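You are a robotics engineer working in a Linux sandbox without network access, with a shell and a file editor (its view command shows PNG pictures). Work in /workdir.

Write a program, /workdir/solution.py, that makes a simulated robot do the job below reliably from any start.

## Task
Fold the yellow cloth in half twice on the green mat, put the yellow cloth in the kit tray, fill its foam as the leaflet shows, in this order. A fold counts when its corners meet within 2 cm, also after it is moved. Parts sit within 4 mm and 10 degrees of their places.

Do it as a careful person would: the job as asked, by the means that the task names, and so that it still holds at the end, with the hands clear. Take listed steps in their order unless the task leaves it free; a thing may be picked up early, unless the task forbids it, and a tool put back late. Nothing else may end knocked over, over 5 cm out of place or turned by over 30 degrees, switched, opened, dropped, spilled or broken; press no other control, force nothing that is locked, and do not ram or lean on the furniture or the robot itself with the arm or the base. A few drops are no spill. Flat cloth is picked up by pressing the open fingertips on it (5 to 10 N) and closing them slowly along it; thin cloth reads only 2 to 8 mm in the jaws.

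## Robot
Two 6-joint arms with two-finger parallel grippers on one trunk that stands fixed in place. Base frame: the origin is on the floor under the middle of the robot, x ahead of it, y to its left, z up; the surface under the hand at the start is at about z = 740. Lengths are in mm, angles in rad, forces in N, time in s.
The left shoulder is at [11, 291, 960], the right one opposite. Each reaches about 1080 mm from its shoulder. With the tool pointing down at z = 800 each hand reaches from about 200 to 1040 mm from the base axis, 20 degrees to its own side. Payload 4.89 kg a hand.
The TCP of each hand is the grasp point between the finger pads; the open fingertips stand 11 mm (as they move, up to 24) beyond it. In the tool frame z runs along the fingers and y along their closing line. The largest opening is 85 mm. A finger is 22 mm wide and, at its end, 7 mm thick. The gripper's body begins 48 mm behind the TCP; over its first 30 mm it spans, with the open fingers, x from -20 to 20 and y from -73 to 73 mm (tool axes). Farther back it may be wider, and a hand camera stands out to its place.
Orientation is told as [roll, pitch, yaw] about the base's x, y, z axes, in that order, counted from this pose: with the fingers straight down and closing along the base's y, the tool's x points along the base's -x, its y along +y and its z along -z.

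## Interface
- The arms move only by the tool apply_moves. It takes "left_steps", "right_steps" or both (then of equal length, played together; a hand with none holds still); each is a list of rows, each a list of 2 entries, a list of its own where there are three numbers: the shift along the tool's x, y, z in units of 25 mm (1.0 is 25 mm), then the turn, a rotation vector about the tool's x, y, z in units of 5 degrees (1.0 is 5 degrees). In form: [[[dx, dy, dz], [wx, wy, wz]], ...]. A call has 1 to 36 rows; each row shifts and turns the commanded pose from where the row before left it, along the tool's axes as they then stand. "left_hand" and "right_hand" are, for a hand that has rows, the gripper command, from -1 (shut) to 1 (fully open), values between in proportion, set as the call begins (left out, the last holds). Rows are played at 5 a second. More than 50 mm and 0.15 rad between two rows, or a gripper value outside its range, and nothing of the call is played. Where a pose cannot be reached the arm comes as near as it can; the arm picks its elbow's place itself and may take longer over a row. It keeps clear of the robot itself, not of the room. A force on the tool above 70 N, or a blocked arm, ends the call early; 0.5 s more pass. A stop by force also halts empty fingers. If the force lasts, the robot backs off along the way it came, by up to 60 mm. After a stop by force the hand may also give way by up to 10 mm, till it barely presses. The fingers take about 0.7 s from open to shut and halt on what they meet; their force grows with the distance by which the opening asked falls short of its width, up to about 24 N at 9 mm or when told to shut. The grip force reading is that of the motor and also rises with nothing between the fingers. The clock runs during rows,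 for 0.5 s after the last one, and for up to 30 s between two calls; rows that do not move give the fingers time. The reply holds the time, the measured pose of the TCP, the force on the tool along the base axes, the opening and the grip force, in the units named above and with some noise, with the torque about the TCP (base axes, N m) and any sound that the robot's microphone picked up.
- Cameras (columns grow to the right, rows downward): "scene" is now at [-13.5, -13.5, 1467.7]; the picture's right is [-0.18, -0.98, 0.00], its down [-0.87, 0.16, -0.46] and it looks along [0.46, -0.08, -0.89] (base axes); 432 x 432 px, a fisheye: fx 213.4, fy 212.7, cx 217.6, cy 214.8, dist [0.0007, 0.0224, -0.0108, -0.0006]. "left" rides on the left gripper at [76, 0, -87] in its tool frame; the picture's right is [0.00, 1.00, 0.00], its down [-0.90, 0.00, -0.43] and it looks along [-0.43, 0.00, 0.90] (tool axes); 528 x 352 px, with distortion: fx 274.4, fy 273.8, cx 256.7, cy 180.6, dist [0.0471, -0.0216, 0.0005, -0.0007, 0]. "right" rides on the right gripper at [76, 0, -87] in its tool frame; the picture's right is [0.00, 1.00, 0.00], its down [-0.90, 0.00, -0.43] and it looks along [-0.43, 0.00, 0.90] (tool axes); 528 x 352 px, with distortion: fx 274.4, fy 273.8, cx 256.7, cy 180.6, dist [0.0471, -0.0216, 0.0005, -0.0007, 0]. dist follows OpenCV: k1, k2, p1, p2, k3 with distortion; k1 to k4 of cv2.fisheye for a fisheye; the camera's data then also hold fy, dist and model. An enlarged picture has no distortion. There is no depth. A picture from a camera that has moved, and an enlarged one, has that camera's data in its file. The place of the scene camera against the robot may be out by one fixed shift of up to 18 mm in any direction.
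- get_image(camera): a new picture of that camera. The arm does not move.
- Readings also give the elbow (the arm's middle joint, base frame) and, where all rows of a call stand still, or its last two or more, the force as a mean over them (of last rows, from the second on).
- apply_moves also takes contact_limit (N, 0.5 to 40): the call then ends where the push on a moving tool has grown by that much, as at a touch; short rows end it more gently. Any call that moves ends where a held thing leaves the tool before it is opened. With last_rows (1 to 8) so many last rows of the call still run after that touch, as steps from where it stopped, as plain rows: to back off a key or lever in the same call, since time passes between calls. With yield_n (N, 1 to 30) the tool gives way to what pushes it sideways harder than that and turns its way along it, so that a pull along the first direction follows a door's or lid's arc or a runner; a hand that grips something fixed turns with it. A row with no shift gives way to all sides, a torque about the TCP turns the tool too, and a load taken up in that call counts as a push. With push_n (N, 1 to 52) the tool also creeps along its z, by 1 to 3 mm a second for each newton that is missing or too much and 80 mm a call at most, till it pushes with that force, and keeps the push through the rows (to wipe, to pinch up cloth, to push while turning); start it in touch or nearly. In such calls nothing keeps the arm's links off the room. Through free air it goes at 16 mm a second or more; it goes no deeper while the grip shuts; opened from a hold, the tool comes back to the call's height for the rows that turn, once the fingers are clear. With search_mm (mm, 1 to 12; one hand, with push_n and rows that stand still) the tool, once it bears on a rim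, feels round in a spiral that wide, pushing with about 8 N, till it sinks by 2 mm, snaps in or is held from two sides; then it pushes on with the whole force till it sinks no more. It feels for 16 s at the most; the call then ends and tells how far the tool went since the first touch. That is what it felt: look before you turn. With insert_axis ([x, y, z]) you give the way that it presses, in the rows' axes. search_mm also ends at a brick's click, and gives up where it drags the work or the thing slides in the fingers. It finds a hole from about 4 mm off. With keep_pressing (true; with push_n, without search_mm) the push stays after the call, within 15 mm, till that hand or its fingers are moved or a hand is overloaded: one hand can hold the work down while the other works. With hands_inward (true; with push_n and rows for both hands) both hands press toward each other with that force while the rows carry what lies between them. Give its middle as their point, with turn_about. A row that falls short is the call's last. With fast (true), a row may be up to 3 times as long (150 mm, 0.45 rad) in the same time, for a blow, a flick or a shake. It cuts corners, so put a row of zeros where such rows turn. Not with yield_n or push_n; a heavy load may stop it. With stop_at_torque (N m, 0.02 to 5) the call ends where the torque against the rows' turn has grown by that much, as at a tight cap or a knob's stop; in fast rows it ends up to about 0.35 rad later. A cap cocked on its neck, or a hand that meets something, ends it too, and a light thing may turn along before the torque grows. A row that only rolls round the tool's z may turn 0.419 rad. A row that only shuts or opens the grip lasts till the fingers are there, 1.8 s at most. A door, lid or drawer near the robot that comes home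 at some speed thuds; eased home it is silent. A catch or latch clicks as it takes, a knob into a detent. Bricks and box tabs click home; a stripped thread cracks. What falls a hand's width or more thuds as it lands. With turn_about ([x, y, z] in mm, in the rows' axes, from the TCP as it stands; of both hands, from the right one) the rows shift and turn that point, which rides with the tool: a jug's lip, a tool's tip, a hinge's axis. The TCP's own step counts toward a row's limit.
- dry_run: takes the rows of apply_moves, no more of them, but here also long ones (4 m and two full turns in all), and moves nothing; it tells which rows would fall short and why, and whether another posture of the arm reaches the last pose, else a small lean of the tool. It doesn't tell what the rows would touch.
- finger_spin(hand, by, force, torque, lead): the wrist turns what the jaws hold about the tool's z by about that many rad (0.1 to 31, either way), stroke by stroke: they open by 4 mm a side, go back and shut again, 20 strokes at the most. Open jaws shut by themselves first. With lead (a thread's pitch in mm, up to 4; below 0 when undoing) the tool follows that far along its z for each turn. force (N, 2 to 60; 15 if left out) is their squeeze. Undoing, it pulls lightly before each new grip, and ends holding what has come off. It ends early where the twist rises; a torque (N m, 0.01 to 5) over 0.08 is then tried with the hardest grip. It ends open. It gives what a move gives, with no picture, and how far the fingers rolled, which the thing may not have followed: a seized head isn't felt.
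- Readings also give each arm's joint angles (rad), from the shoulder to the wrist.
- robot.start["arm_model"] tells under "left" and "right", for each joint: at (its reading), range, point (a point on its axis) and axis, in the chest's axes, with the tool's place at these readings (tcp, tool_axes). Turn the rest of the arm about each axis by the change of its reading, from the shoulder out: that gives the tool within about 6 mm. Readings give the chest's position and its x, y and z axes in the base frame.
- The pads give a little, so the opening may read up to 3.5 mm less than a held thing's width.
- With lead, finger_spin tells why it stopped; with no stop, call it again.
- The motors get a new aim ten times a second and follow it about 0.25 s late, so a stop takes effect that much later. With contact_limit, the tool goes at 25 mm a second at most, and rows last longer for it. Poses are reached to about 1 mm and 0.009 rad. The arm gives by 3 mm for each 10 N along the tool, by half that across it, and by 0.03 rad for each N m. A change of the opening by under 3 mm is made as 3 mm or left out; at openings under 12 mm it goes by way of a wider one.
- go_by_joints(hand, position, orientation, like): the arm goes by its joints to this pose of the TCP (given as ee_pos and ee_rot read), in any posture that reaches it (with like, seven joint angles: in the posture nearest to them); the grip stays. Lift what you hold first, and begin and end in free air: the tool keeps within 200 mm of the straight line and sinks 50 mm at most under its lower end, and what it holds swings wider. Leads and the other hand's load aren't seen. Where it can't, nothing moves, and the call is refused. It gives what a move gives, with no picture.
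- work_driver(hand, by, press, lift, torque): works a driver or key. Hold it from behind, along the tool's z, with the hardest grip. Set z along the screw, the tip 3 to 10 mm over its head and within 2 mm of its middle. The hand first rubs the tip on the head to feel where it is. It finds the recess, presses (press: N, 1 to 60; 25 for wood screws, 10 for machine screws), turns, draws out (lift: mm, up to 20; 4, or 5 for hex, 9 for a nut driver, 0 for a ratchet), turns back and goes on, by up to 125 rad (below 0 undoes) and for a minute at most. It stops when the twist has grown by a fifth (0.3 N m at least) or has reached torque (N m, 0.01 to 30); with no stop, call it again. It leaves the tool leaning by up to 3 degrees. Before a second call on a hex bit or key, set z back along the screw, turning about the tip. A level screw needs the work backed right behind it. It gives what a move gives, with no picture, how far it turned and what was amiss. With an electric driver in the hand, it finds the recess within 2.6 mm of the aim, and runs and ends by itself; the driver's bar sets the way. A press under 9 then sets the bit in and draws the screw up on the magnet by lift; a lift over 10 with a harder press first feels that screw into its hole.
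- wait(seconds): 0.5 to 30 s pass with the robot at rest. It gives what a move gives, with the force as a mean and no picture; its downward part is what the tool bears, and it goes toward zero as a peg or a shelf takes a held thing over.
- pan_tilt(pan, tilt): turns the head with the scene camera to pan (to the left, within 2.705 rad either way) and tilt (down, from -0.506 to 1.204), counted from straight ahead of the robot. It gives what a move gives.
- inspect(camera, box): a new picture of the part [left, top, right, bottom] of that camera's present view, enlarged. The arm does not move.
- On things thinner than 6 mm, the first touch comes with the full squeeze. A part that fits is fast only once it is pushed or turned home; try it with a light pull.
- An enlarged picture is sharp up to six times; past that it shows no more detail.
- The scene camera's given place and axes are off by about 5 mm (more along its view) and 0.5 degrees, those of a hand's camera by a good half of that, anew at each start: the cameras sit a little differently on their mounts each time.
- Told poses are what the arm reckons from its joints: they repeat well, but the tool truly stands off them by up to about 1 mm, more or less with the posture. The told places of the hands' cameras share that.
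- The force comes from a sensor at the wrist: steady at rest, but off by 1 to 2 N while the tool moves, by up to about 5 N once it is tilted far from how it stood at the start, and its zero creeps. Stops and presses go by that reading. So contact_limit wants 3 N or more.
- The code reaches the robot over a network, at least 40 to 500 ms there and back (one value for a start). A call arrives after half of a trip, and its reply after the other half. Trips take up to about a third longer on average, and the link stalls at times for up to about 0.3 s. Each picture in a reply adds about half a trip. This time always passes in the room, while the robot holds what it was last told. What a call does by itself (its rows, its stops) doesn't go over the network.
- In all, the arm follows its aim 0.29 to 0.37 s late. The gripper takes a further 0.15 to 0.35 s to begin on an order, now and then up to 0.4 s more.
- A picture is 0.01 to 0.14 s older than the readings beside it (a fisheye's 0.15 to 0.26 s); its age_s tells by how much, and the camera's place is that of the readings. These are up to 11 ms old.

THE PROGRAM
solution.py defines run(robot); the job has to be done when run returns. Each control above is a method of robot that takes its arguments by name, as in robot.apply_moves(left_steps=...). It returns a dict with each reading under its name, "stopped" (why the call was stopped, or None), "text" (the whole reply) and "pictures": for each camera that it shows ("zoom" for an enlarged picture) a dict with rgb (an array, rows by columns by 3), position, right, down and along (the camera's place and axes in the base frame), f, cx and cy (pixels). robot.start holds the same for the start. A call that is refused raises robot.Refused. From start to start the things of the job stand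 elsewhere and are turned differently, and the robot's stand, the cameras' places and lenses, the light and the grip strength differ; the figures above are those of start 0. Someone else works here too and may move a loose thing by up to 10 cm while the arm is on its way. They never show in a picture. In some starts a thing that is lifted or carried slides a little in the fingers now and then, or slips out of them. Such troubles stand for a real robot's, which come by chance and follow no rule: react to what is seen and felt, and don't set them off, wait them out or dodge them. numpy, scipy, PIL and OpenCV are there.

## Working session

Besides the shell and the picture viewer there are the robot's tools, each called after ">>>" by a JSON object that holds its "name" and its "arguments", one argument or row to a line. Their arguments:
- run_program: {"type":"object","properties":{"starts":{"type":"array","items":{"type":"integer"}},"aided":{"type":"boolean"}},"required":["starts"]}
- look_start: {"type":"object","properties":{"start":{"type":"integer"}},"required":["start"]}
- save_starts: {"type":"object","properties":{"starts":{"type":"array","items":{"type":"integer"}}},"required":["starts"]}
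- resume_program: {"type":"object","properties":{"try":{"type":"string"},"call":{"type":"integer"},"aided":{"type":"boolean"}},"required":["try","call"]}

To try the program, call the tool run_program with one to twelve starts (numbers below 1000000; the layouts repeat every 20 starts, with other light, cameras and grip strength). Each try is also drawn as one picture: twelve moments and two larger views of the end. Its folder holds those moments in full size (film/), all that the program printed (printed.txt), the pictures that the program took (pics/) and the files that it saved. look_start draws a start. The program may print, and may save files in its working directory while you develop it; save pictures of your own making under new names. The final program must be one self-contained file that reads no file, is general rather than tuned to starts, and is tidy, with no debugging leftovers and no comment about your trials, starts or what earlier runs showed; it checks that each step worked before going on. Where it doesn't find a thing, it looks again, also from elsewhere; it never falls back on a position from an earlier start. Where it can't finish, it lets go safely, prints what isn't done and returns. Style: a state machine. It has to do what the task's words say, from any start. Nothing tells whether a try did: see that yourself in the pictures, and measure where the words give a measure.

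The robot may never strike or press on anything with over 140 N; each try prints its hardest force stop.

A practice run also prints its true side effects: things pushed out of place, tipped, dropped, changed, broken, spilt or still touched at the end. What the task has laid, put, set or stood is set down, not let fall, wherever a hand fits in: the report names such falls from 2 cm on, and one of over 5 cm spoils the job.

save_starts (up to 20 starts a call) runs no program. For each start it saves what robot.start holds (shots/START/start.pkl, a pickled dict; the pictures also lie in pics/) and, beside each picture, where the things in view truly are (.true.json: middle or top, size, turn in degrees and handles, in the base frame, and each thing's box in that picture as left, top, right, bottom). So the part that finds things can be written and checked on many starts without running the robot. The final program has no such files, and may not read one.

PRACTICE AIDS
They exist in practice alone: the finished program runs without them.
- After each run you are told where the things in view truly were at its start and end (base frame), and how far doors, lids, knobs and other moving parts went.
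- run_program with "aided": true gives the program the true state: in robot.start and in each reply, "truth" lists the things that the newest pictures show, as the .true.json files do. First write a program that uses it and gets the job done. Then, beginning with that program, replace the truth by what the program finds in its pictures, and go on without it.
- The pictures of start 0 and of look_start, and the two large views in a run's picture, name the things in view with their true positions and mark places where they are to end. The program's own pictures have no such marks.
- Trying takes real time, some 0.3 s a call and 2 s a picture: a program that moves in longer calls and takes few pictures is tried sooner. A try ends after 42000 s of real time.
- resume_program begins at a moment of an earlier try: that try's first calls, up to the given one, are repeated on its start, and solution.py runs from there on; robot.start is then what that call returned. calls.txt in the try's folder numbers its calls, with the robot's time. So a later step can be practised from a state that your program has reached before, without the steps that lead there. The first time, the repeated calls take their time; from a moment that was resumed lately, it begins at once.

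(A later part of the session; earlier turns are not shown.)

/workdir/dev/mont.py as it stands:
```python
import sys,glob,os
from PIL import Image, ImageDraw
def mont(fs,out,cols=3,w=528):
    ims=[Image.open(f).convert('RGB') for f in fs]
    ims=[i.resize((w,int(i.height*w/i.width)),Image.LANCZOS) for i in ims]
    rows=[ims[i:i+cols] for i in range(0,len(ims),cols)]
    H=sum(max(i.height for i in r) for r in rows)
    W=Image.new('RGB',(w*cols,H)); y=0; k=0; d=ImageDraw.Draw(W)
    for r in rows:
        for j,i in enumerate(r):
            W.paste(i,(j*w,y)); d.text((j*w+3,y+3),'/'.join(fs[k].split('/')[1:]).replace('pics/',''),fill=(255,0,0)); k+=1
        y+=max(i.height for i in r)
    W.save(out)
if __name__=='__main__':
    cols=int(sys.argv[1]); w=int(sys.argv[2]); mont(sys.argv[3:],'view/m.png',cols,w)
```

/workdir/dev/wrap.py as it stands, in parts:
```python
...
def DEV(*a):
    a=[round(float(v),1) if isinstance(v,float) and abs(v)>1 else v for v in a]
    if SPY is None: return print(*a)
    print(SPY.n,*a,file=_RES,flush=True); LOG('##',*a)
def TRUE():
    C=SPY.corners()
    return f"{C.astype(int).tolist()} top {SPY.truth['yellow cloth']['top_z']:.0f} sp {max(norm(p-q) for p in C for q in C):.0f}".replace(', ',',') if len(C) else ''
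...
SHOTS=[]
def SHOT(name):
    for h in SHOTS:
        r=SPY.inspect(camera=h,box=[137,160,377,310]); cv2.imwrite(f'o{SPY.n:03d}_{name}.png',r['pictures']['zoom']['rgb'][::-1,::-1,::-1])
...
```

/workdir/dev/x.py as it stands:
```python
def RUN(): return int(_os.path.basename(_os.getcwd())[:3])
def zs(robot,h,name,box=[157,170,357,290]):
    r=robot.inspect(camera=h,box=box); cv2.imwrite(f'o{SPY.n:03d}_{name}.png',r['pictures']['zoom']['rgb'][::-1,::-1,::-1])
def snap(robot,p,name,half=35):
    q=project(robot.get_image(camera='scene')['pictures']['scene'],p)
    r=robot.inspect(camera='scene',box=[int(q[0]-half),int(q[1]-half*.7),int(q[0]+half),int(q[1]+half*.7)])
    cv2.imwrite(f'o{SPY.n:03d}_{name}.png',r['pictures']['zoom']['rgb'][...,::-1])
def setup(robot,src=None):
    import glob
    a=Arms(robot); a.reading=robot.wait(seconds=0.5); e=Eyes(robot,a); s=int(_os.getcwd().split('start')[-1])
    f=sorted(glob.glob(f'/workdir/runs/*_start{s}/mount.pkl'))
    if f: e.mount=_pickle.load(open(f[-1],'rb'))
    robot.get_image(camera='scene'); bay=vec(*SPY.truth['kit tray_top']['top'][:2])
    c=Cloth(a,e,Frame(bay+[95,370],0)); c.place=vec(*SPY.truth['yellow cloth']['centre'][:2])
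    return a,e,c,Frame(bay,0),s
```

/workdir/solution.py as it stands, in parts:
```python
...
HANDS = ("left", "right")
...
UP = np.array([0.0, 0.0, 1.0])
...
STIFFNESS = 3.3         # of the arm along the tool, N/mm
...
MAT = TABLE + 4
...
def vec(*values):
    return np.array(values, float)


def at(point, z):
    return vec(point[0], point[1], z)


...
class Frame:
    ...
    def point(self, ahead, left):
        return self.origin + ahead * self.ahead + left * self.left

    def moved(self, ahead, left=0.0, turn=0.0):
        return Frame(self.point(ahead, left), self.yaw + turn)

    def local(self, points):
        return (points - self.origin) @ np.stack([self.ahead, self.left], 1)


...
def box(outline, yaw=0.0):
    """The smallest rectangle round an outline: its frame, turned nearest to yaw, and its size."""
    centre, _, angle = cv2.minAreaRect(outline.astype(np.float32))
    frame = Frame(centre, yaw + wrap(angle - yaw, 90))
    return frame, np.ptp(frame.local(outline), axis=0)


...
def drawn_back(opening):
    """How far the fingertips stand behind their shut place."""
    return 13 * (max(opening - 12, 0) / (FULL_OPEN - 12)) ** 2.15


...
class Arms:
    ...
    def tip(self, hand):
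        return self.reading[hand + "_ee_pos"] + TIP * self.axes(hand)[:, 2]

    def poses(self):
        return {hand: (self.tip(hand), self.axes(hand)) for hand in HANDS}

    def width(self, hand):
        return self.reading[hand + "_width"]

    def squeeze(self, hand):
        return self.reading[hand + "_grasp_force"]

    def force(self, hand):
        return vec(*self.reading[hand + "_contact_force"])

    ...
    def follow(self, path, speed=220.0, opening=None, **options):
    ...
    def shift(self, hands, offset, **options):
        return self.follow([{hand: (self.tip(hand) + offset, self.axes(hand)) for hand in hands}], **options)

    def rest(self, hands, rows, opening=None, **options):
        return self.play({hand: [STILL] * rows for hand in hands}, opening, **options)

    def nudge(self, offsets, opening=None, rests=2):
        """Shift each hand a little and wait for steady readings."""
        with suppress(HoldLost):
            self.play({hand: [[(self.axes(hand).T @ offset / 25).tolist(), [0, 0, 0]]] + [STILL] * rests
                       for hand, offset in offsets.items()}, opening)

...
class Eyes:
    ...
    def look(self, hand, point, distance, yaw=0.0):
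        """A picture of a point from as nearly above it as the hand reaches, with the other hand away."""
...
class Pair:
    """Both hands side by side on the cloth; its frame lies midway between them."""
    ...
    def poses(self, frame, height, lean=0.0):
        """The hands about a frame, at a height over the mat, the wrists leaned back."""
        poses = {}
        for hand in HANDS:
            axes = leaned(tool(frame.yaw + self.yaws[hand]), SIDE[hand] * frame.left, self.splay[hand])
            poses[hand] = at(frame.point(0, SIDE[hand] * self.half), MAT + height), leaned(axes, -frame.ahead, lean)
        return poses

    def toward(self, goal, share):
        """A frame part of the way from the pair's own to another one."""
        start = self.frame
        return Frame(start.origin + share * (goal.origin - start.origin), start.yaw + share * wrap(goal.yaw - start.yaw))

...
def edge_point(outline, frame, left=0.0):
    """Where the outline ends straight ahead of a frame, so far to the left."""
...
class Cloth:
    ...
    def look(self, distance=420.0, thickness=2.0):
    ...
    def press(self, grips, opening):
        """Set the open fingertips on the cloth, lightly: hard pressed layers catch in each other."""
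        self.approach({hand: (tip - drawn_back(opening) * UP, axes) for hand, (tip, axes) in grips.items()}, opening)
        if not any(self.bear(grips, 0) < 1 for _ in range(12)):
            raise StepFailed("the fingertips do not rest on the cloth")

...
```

View /workdir/view/m.png

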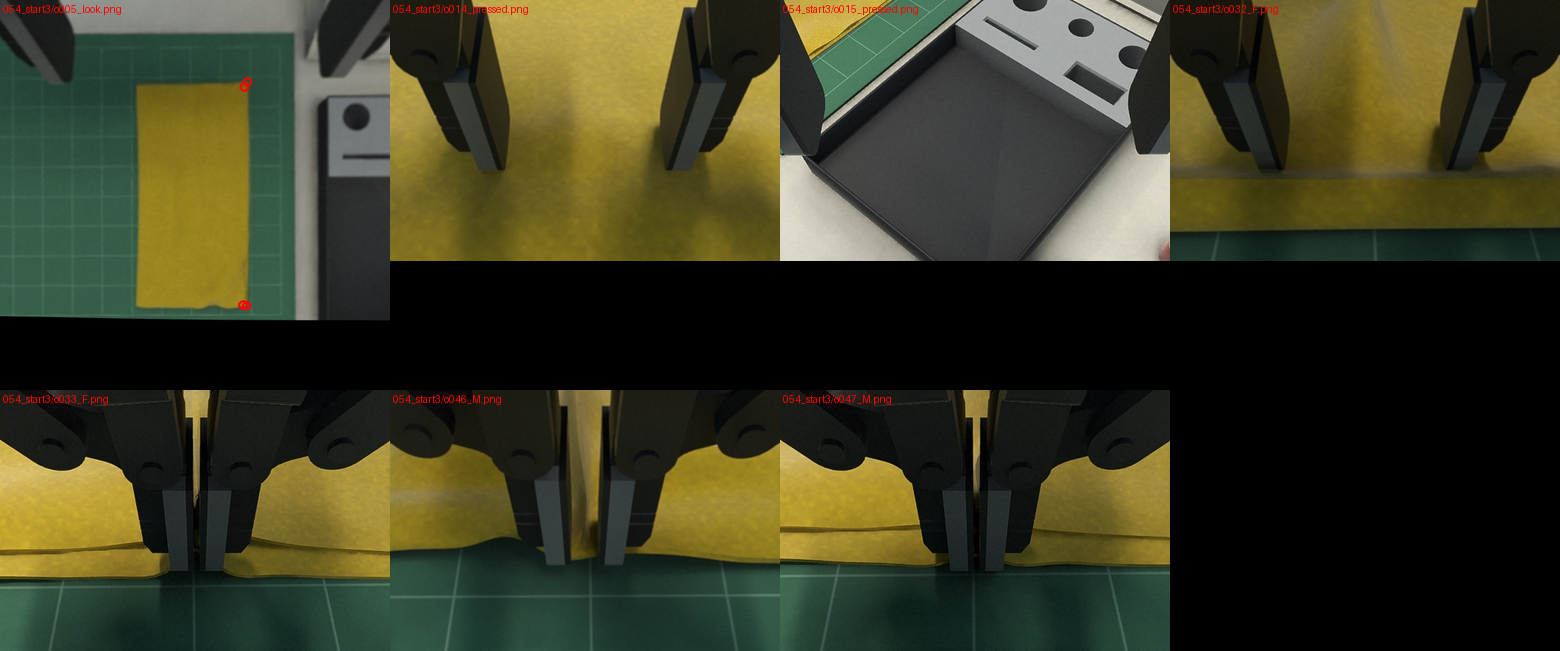

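```bash
cd /workdir && grep -v "^     C\|^##" runs/054_start3/log.txt | sed -n '/^19 /,/^45 /p' | grep "^     [lr]" | cut -c1-110; python3 dev/mont.py 2 700 runs/054_start3/o033_F.png runs/054_start3/o046_M.png runs/054_start3/o047_M.png $(ls runs/054_start3/film/* | tail -1)
```

```text
     r [704.6, 7.0, 815.3] [ 0.1 -8.  89.5] F[0.0, 0.4, 0.3] w40.8 g0.0
     r [704.7, 6.9, 815.7] [ 0.1 -8.  89.5] F[0.1, 0.7, 0.4] w40.8 g0.1
     r [705.9, 6.0, 770.1] [ 0.1 -8.  89.5] F[-0.1, 0.5, 0.2] w40.8 g0.1
     r [705.5, 6.1, 769.3] [ 0.1 -8.  89.5] F[0.0, 0.4, 0.1] w40.8 g0.2
     r [705.7, 6.1, 768.7] [ 0.  -8.  89.5] F[0.0, 0.6, 1.4] w40.8 g0.1
     r [705.7, 6.1, 768.5] [ 0.  -8.  89.5] F[0.1, 0.9, 2.7] w40.8 g0.3
     r [705.7, 5.8, 769.0] [ 0.  -8.4 89.5] F[0.2, 0.9, 3.6] w36.0 g1.4
     r [705.5, 5.3, 769.8] [ 0.  -8.4 89.5] F[0.5, 1.1, 2.8] w26.4 g1.0
     r [705.9, 5.9, 770.4] [-0.1 -8.5 89.5] F[-0.1, 1.4, 3.5] w11.3 g0.9
     r [705.8, 5.8, 770.3] [-0.2 -8.5 89.5] F[-0.4, 1.0, 4.3] w6.7 g2.1
     r [705.4, 5.5, 769.9] [-0.1 -8.4 89.5] F[-0.6, 0.8, 1.7] w2.4 g2.5
     r [705.3, 5.7, 769.8] [-0.1 -8.5 89.5] F[-0.4, 0.7, 2.7] w1.7 g38.3
     r [705.9, 5.4, 776.3] [-0.2 -8.5 89.5] F[0.0, 1.0, -0.2] w1.7 g38.3
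     l [707.6, 125.8, 782.7] [  0.2 -10.7 -90.9] F[0.6, 0.0, -0.5] w43.9 g0.0
     r [705.9, 5.4, 770.6] [-0.2 -8.5 89.5] F[0.1, 0.8, 0.2] w1.7 g38.0
     l [707.6, 146.0, 814.7] [ -0.1  -3.3 -90.4] F[0.2, -0.3, 0.3] w38.9 g0.1
     l [707.6, 146.1, 814.9] [  0.   -3.4 -90.4] F[0.1, 0.0, 0.4] w38.9 g0.0
     l [706.8, 146.6, 770.7] [ -0.1  -2.8 -90.4] F[0.0, 0.2, 0.2] w39.1 g0.1
     l [706.9, 146.9, 769.9] [ -0.1  -2.9 -90.4] F[0.2, 0.5, 0.5] w39.1 g0.0
     l [706.9, 146.8, 768.8] [ -0.1  -2.9 -90.4] F[-0.4, 0.3, 0.5] w38.9 g0.1
     l [706.8, 146.7, 768.3] [ -0.1  -2.9 -90.4] F[-0.4, -0.5, 2.1] w39.1 g0.1
     l [706.9, 147.0, 768.2] [ -0.1  -2.9 -90.4] F[-0.6, -0.3, 2.9] w39.1 g0.1
     l [706.7, 146.8, 769.3] [ -0.1  -2.9 -90.4] F[-0.5, 0.2, 3.7] w26.4 g1.0
     l [706.4, 146.7, 769.8] [ -0.4  -2.9 -90.4] F[-1.9, 0.1, 2.9] w11.5 g1.7
     l [706.8, 146.8, 769.8] [ -0.1  -3.  -90.4] F[0.2, -0.1, 3.5] w9.1 g5.8
```

View /workdir/view/m.png

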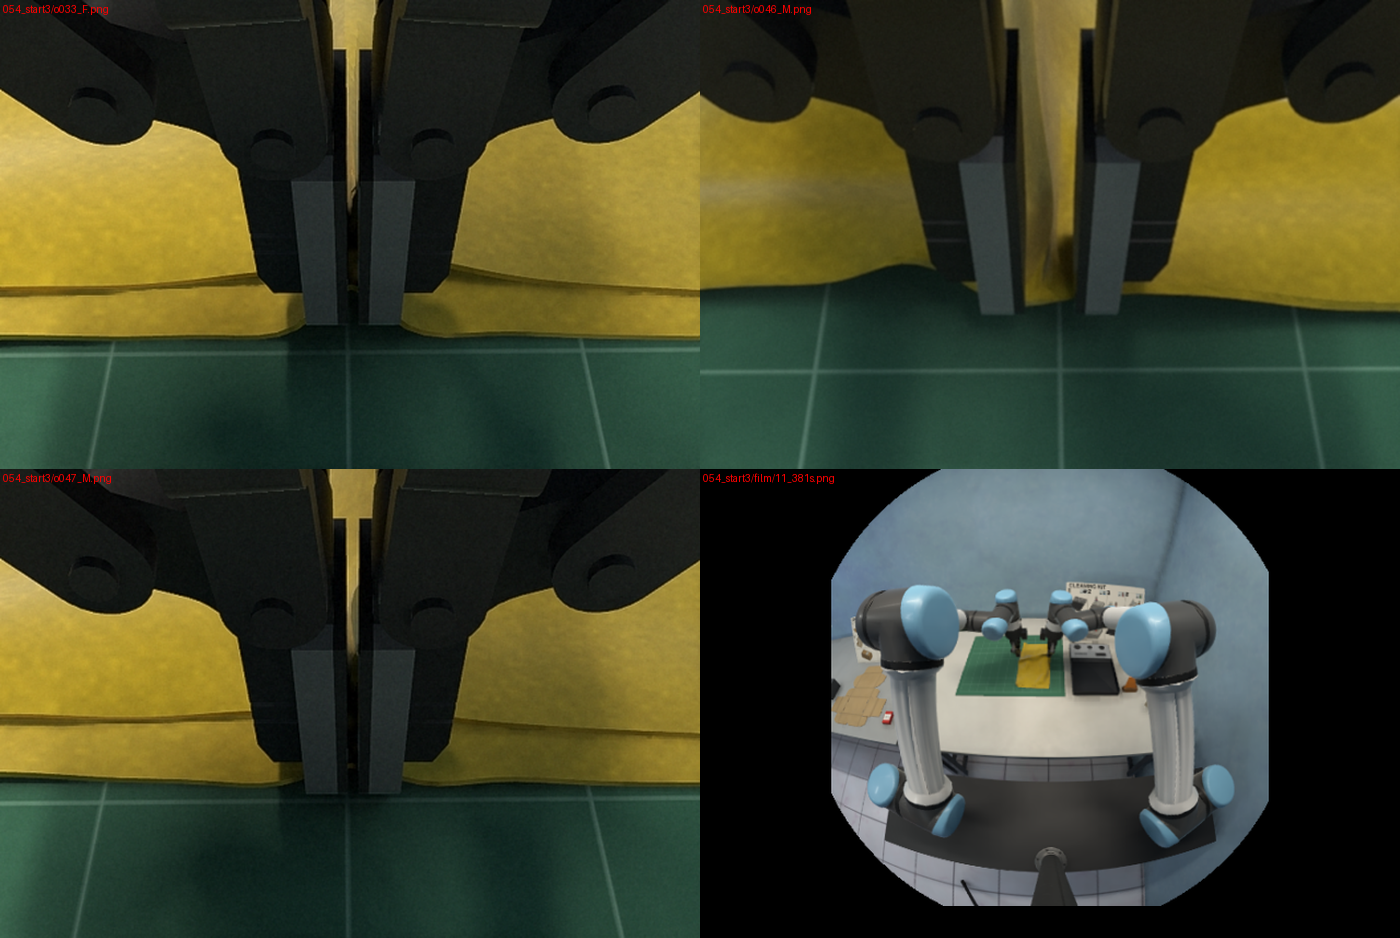

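```bash
cd /workdir
cat > dev/k3.py <<'E'
def gather(c,pair,thick,bite):
    a=c.arms; op=bite+4; lean=np.degrees((thick-0.7)/(op+7))
    c.press(pair.poses(pair.frame.moved(bite-op/2),thick/2+2,lean),op)
    def inner(h): return pair.frame.local(a.tip(h)[:2])[0]+a.width(h)/2
    def log(t): DEV(t,*[f"z{a.tip(h)[2]-MAT+drawn_back(a.width(h)):.1f} in{inner(h):.1f} F{a.force(h)} M{a.reading[h+'_moment'][1]} w{a.width(h)} g{a.squeeze(h)} |" for h in HANDS],TRUE())
    log('down'); SHOT('down')
    for k,o in enumerate((op-4,op-9,op-15,10,5)):
        ex={h:a.force(h)[2]-c.unloaded[h]-c.PRESS for h in HANDS}
        a.nudge({h:at((bite-inner(h)+(a.width(h)-o)/2)*pair.frame.ahead,ex[h]/STIFFNESS) for h in HANDS},o,3); log(o)
        if k in(1,2,4): SHOT(f'g{o}')
def near_ends(c,inset):
    frame,size=box(c.outline,180)
    return [edge_point(c.outline,frame,side*(size[1]/2-inset)) for side in(-1,1)]
def run(robot):
    a,e,c,bay,s=setup(robot); SHOTS[:]=HANDS
    c.trail=vec(0,-1); c.look(thickness=3)
    pair=Pair(*near_ends(c,13),splay=2)
    gather(c,pair,2.7,29)
    a.nudge({h:25*UP for h in HANDS}); SHOT('up'); DEV(TRUE())
E
cat src/*.py dev/x.py dev/k3.py dev/wrap.py > solution.py
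```

```text
(no output)
```

>>> {"name": "resume_program", "arguments": {
  "try": "044_start7",
  "call": 82,
  "aided": true
}}

```text
start 7: the program ran to its end; ended at 231 s after 29 calls; force stops 0; side effects: microfibre is still touched; picture: runs/055_start7/film.png
truly, at the start (base frame, mm): yellow cloth middle [765.0, 146.0, 757.0], its own corners [[730.0, 194.0, 753.0], [685.0, 139.0, 745.0], [878.0, 97.0, 745.0], [870.0, 256.0, 746.0]], 40% lying open; green mat top [775.0, 130.0, 744.0], turned 90.0 degrees; kit tray top [680.0, -240.0, 744.0], turned -90.0 degrees; blue spray bottle middle [670.0, -499.0, 789.0], turned -94.0 degrees; red primer bottle middle [824.0, -427.0, 774.0], turned 78.0 degrees; green wax tube middle [504.0, -442.0, 780.0], turned 160.0 degrees; pocket squeegee middle [609.0, -395.0, 789.0], turned -90.0 degrees; felt block middle [756.0, -433.0, 770.0], turned 24.0 degrees; kit tray middle [730.0, -240.0, 755.0], turned -90.0 degrees
truly, at the end (base frame, mm): yellow cloth middle [755.0, 28.0, 748.0], its own corners [[903.0, -39.0, 746.0], [631.0, -33.0, 777.0], [632.0, -34.0, 783.0], [899.0, -41.0, 747.0]], 47% lying open; green mat top [775.0, 130.0, 744.0], turned 90.0 degrees; kit tray top [680.0, -240.0, 744.0], turned -90.0 degrees; red primer bottle middle [824.0, -427.0, 774.0], turned 78.0 degrees; kit tray middle [730.0, -240.0, 755.0], turned -90.0 degrees
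```

```bash
cd /workdir && cat runs/055*/res.txt; python3 dev/mont.py 5 320 $(ls runs/055*/o*.png | tail -10 | sed -n '1~2p') $(ls runs/055*/o*.png | tail -10 | sed -n '2~2p')
```

```text
5 look 44396 [301. 153.] 0.0 [[903,-39,746],[606,-39,748],[604,-39,750],[901,-39,747]] top 753 sp 299
13 down z1.7 in28.6 F[-0.9  0.2  2.6] M0.06 w33.3 g0.8 | z1.4 in29.4 F[-0.2 -0.1  2.2] M-0.07 w33.3 g0.1 | [[903,-39,746],[606,-40,748],[604,-40,750],[901,-39,747]] top 753 sp 299
16 29 z1.7 in29.5 F[-1.9  0.2  3.1] M0.08 w29.6 g0.8 | z1.3 in29.6 F[-0.1  0.4  3.3] M-0.08 w29.6 g0.9 | [[903,-39,746],[606,-40,748],[605,-40,750],[901,-39,747]] top 752 sp 298
17 24 z1.4 in28.3 F[-1.4  0.3  3.9] M-0.01 w22.1 g0.9 | z1.1 in29.4 F[-1.5  0.2  3.2] M-0.07 w24.4 g0.1 | [[903,-39,746],[610,-38,749],[610,-40,751],[899,-41,747]] top 755 sp 293
20 18 z1.7 in27.9 F[-3.2  0.5  4.4] M0.05 w17.9 g3.4 | z1.6 in26.8 F[-1.4  0.3  3.9] M0.0 w14.8 g0.6 | [[903,-39,746],[624,-31,752],[629,-36,758],[899,-41,747]] top 760 sp 279
23 10 z2.0 in29.1 F[-3.1 -0.7  4.2] M0.04 w9.1 g2.3 | z1.6 in27.4 F[-4.2  1.9  5.1] M0.05 w8.3 g2.9 | [[903,-39,746],[628,-30,754],[630,-36,758],[899,-41,747]] top 761 sp 275
24 5 z3.1 in29.8 F[-0.4  3.2  5.5] M-0.06 w4.7 g7.2 | z1.3 in30.2 F[-1.8  0.7  2.5] M-0.04 w5.2 g0.2 | [[903,-39,746],[631,-29,756],[632,-36,759],[899,-41,747]] top 762 sp 272
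29 [[903,-39,746],[631,-33,777],[632,-34,783],[899,-41,747]] top 783 sp 274
```

View /workdir/view/m.png

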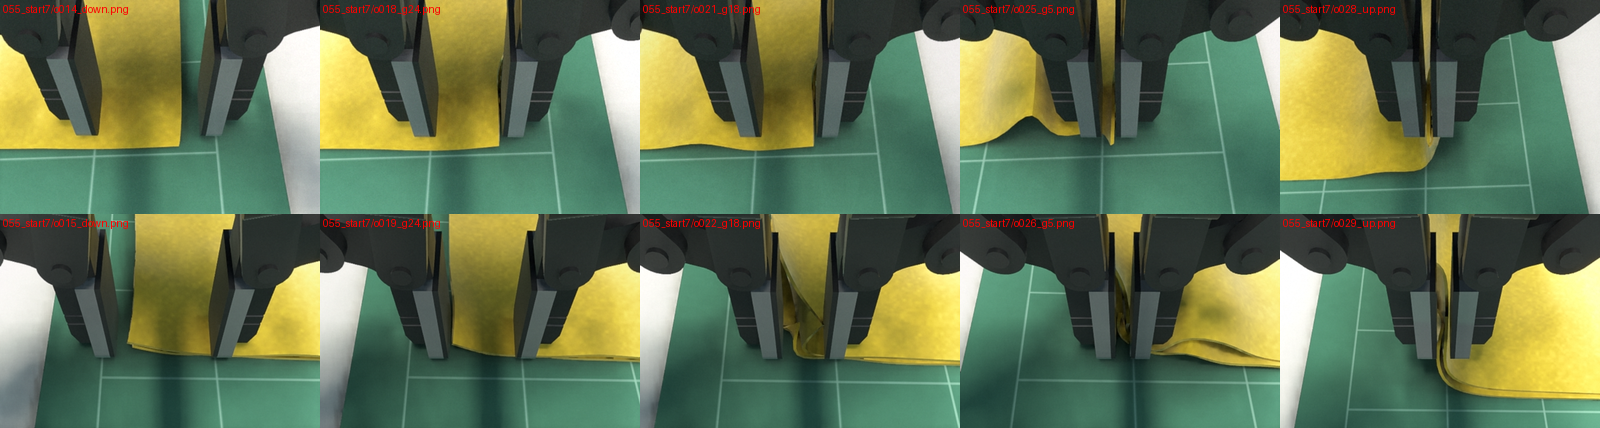

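```bash
cd /workdir && cat > dev/k3.py <<'E'
def scoop(c,pair,lean,op,path):
    a=c.arms; s=np.sin(np.radians(lean)); co=np.cos(np.radians(lean))
    c.press(pair.poses(pair.frame.moved(op/2*co-6),(op/2+7)*s+1.5,lean),op)
    def log(t): DEV(t,*[f"z{a.tip(h)[2]-MAT:.1f} F{a.force(h)} w{a.width(h)} g{a.squeeze(h)} |" for h in HANDS],TRUE())
    log('down'); a.nudge({h:0.8*UP for h in HANDS}); last=vec(-6,0)
    for p in path:
        d=vec(*p)-last; last=vec(*p)
        a.shift(HANDS,at(d[0]*pair.frame.ahead,d[1]),speed=20); log(p); SHOT('p')
    a.rest(HANDS,4,3); log('shut'); SHOT('shut')
def ends(c,inset,yaw):
    frame,size=box(c.outline,yaw)
    return [edge_point(c.outline,frame,side*(size[1]/2-inset)) for side in(-1,1)]
def run(robot):
    a,e,c,bay,s=setup(robot); SHOTS[:]=HANDS
    c.trail=vec(0,-1); c.look(thickness=3)
    pair=Pair(*ends(c,13,180),splay=2)
    scoop(c,pair,5,22,[(3,0),(12,11),(23,21),(26,3)])
    a.nudge({h:25*UP for h in HANDS}); SHOT('up'); DEV(TRUE())
E
cat > dev/two.sh <<'E'
#!/bin/bash
n=$(ls runs | tail -1 | cut -d_ -f1); cat runs/${n}_*/res.txt | cut -c1-${2:-200}; grep -hi "reach\|STOP\|sound" runs/${n}_*/log.txt | cut -c1-160
f=$(ls runs/${n}_*/o*.png | grep -v look); python3 dev/mont.py $1 $((1600/$1)) $(echo "$f" | sed -n '1~2p') $(echo "$f" | sed -n '2~2p') $(ls runs/${n}_*/o*look.png | tail -n +2)
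E
cat src/*.py dev/x.py dev/k3.py dev/wrap.py > solution.py
```

```text
(no output)
```

>>> {"name": "resume_program", "arguments": {
  "try": "044_start7",
  "call": 82,
  "aided": true
}}

```text
start 7: the program ran to its end; ended at 232 s after 31 calls; force stops 0; side effects: none; picture: runs/056_start7/film.png
truly, at the start (base frame, mm): yellow cloth middle [765.0, 146.0, 757.0], its own corners [[730.0, 194.0, 753.0], [685.0, 139.0, 745.0], [878.0, 97.0, 745.0], [870.0, 256.0, 746.0]], 40% lying open; green mat top [775.0, 130.0, 744.0], turned 90.0 degrees; kit tray top [680.0, -240.0, 744.0], turned -90.0 degrees; blue spray bottle middle [670.0, -499.0, 789.0], turned -94.0 degrees; red primer bottle middle [824.0, -427.0, 774.0], turned 78.0 degrees; green wax tube middle [504.0, -442.0, 780.0], turned 160.0 degrees; pocket squeegee middle [609.0, -395.0, 789.0], turned -90.0 degrees; felt block middle [756.0, -433.0, 770.0], turned 24.0 degrees; kit tray middle [730.0, -240.0, 755.0], turned -90.0 degrees
truly, at the end (base frame, mm): yellow cloth middle [755.0, 29.0, 746.0], its own corners [[903.0, -39.0, 746.0], [609.0, -37.0, 754.0], [618.0, -38.0, 759.0], [901.0, -39.0, 747.0]], 51% lying open; green mat top [775.0, 130.0, 744.0], turned 90.0 degrees; kit tray top [680.0, -240.0, 744.0], turned -90.0 degrees; red primer bottle middle [824.0, -427.0, 774.0], turned 78.0 degrees; kit tray middle [730.0, -240.0, 755.0], turned -90.0 degrees
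```

```bash
cd /workdir && bash dev/two.sh 6
```

```text
5 look 44403 [301. 153.] 0.0 [[903,-39,746],[606,-39,748],[604,-39,750],[901,-39,747]] top 753 sp 299
12 down z1.9 F[0.2 0.2 2.8] w21.6 g0.0 | z1.2 F[0.3 0.  1.9] w21.6 g0.0 | [[903,-39,746],[605,-40,745],[603,-39,746],[901,-39,747]] top 752 sp 300
14 (3, 0) z2.3 F[-0.4  0.  -0.1] w21.6 g0.0 | z1.5 F[-0.5  0.3 -0.6] w21.6 g0.0 | [[903,-39,746],[609,-40,748],[613,-42,748],[901,-39,747]] top 756 sp 294
17 (12, 11) z12.7 F[ 0.   0.5 -0.3] w21.6 g0.0 | z11.7 F[ 0.   0.3 -1.2] w21.6 g0.0 | [[903,-39,746],[622,-37,757],[623,-39,763],[901,-39,747]] top 763 sp 281
20 (23, 21) z22.4 F[-0.5  0.3 -0.4] w21.6 g0.1 | z21.8 F[ 0.1 -0.1 -0.6] w21.6 g0.1 | [[903,-39,746],[610,-35,757],[630,-35,772],[901,-39,747]] top 772 sp 293
23 (26, 3) z4.9 F[-0.3  0.4  0.4] w21.6 g0.1 | z4.1 F[0.4 0.2 0.1] w21.6 g0.0 | [[903,-39,746],[609,-37,753],[639,-38,748],[901,-39,747]] top 761 sp 294
26 shut z4.3 F[-0.3  0.4  0. ] w3.1 g0.1 | z4.2 F[ 0.7  0.1 -0.3] w3.6 g0.4 | [[903,-39,746],[609,-37,754],[644,-37,748],[901,-39,747]] top 761 sp 294
31 [[903,-39,746],[609,-37,754],[618,-38,759],[901,-39,747]] top 760 sp 294
```

View /workdir/view/m.png

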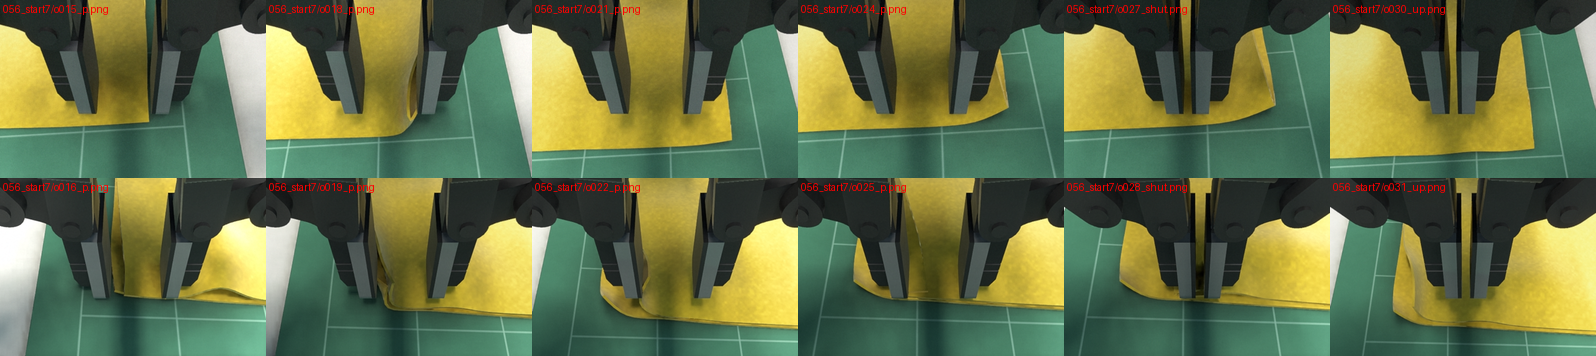

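```bash
cd /workdir && cat > dev/k3.py <<'E'
def scoop(c,pair,lean,op,path,shut):
    a=c.arms; s=np.sin(np.radians(lean)); co=np.cos(np.radians(lean))
    c.press(pair.poses(pair.frame.moved(op/2*co-7),(op/2+7)*s+1.5,lean),op)
    def outer(h): return pair.frame.local(a.tip(h)[:2])[0]-a.width(h)/2
    def log(t): DEV(t,*[f"z{a.tip(h)[2]-MAT:.1f} d{outer(h):.1f} F{a.force(h)[2]} w{a.width(h)} g{a.squeeze(h)} |" for h in HANDS],TRUE())
    log('down'); a.nudge({h:0.8*UP for h in HANDS}); last=vec(-7,0)
    for p in path:
        d=vec(*p)-last; last=vec(*p)
        a.shift(HANDS,at(d[0]*pair.frame.ahead,d[1]),speed=20); log(p)
        if p[1]: SHOT('p')
    for o in (*range(op-7,10,-7),shut):
        a.nudge({h:at((o-a.width(h))*0.3*pair.frame.ahead,0) for h in HANDS},o,3); log(o)
    SHOT('shut')
def ends(c,inset,yaw):
    frame,size=box(c.outline,yaw)
    return [edge_point(c.outline,frame,side*(size[1]/2-inset)) for side in(-1,1)]
def run(robot):
    a,e,c,bay,s=setup(robot); SHOTS[:]=HANDS
    c.trail=vec(0,-1); c.look(thickness=3)
    pair=Pair(*ends(c,13,180),splay=2); DEV(pair.frame.origin,pair.frame.yaw)
    scoop(c,pair,6,32,[(2,0),(10,6),(16,3)],3)
    a.nudge({h:25*UP for h in HANDS}); SHOT('up'); DEV(TRUE())
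    far=Pair(*ends(c,13,0)[::-1]); DEV(far.frame.origin,far.frame.yaw)
    a.follow([pair.poses(pair.toward(far.frame,t),z,l) for t,z,l in ((0.15,60,0),(0.4,100,-10),(0.7,80,-25),(0.92,25,-35),(0.97,10,-35))],speed=90); SHOT('over'); DEV(TRUE())
    a.nudge({h:3*UP for h in HANDS},14,3)
    a.shift(HANDS,at(35*far.frame.ahead,30),speed=50); c.place=far.frame.point(-75,0); c.look(300,6)
E
cat src/*.py dev/x.py dev/k3.py dev/wrap.py > solution.py
```

```text
(no output)
```

>>> {"name": "resume_program", "arguments": {
  "try": "044_start7",
  "call": 82,
  "aided": true
}}

```text
start 7: the program crashed; ended at 235 s after 29 calls; force stops 0; side effects: none; picture: runs/057_start7/film.png
truly, at the start (base frame, mm): yellow cloth middle [765.0, 146.0, 757.0], its own corners [[730.0, 194.0, 753.0], [685.0, 139.0, 745.0], [878.0, 97.0, 745.0], [870.0, 256.0, 746.0]], 40% lying open; green mat top [775.0, 130.0, 744.0], turned 90.0 degrees; kit tray top [680.0, -240.0, 744.0], turned -90.0 degrees; blue spray bottle middle [670.0, -499.0, 789.0], turned -94.0 degrees; red primer bottle middle [824.0, -427.0, 774.0], turned 78.0 degrees; green wax tube middle [504.0, -442.0, 780.0], turned 160.0 degrees; pocket squeegee middle [609.0, -395.0, 789.0], turned -90.0 degrees; felt block middle [756.0, -433.0, 770.0], turned 24.0 degrees; kit tray middle [730.0, -240.0, 755.0], turned -90.0 degrees
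truly, at the end (base frame, mm): yellow cloth middle [755.0, 29.0, 746.0], its own corners [[903.0, -39.0, 746.0], [618.0, -27.0, 752.0], [613.0, -37.0, 761.0], [901.0, -39.0, 747.0]], 51% lying open; green mat top [775.0, 130.0, 744.0], turned 90.0 degrees; kit tray top [680.0, -240.0, 744.0], turned -90.0 degrees; blue spray bottle middle [670.0, -499.0, 789.0], turned -94.0 degrees; red primer bottle middle [824.0, -427.0, 774.0], turned 78.0 degrees; green wax tube middle [504.0, -442.0, 780.0], turned 160.0 degrees; kit tray middle [730.0, -240.0, 755.0], turned -90.0 degrees; cleaning kit leaflet middle [1034.0, -335.0, 873.0], turned -90.0 degrees
Traceback (most recent call last):
  File "solution.py", line 833, in run
    _run(SPY)
    ~~~~^^^^^
  File "solution.py", line 773, in run
    a.follow([pair.poses(pair.toward(far.frame,t),z,l) for t,z,l in ((0.15,60,0),(0.4,100,-10),(0.7,80,-25),(0.92,25,-35),(0.97,10,-35))],speed=90); SHOT('over'); DEV(TRUE())
    ~~~~~~~~^^^^^^^^^^^^^^^^^^^^^^^^^^^^^^^^^^^^^^^^^^^^^^^^^^^^^^^^^^^^^^^^^^^^^^^^^^^^^^^^^^^^^^^^^^^^^^^^^^^^^^^^^^^^^^^^^^^^^^^^^^^^^^^^^^^^^^^
  File "solution.py", line 271, in follow
    return self.play(rows, opening, **options)
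           ~~~~~~~~~^^^^^^^^^^^^^^^^^^^^^^^^^^
  File "solution.py", line 252, in play
    raise StepFailed("a pose is out of reach")
<run_path>.StepFailed: a pose is out of reach
```

```bash
cd /workdir && bash dev/two.sh 5
```

```text
5 look 44383 [301. 153.] 0.0 [[903,-39,746],[606,-39,748],[604,-39,750],[901,-39,747]] top 753 sp 299
5 [604.   31.5] -0.9022211615301501
11 down z2.0 d-6.9 F2.6 w32.0 g0.1 | z1.0 d-7.4 F2.1 w32.5 g0.1 | [[903,-39,746],[606,-39,748],[604,-39,750],[901,-39,747]] top 753 sp 299
13 (2, 0) z2.2 d1.8 F0.1 w32.0 g0.1 | z1.1 d2.0 F-0.4 w32.0 g0.0 | [[903,-39,746],[607,-39,748],[607,-39,750],[901,-39,747]] top 752 sp 296
14 (10, 6) z7.8 d9.5 F-0.5 w32.0 g0.1 | z7.1 d9.8 F-0.5 w32.5 g0.1 | [[903,-39,746],[620,-35,755],[620,-38,762],[901,-39,747]] top 762 sp 283
17 (16, 3) z4.7 d15.9 F-0.1 w32.0 g0.1 | z3.9 d15.4 F-0.5 w32.5 g0.2 | [[903,-39,746],[624,-29,748],[633,-36,758],[901,-39,747]] top 760 sp 279
20 25 z4.7 d17.1 F-0.2 w25.2 g0.0 | z4.1 d18.4 F-0.8 w22.4 g0.0 | [[903,-39,746],[623,-28,747],[623,-37,761],[901,-39,747]] top 761 sp 280
21 18 z5.0 d18.6 F-0.3 w17.9 g0.1 | z4.2 d20.3 F-0.9 w16.4 g0.1 | [[903,-39,746],[623,-28,746],[628,-37,761],[901,-39,747]] top 761 sp 280
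22 11 z4.8 d20.0 F-0.2 w11.2 g0.1 | z3.6 d22.1 F-0.9 w9.1 g0.0 | [[903,-39,746],[622,-27,746],[628,-37,761],[901,-39,747]] top 761 sp 281
23 3 z5.0 d21.7 F-0.4 w2.3 g0.1 | z3.2 d22.5 F-1.1 w3.6 g0.1 | [[903,-39,746],[621,-27,746],[626,-36,761],[901,-39,747]] top 761 sp 282
28 [[903,-39,746],[618,-27,755],[628,-29,787],[901,-39,747]] top 787 sp 285
28 [903.   31.5] 0.0
     right hand out of reach, approached as far as the arm can: row 12 (row 12: joint 3 at its end (1 is at the shoulder); short by 6.0 mm and 0.017 rad)
```

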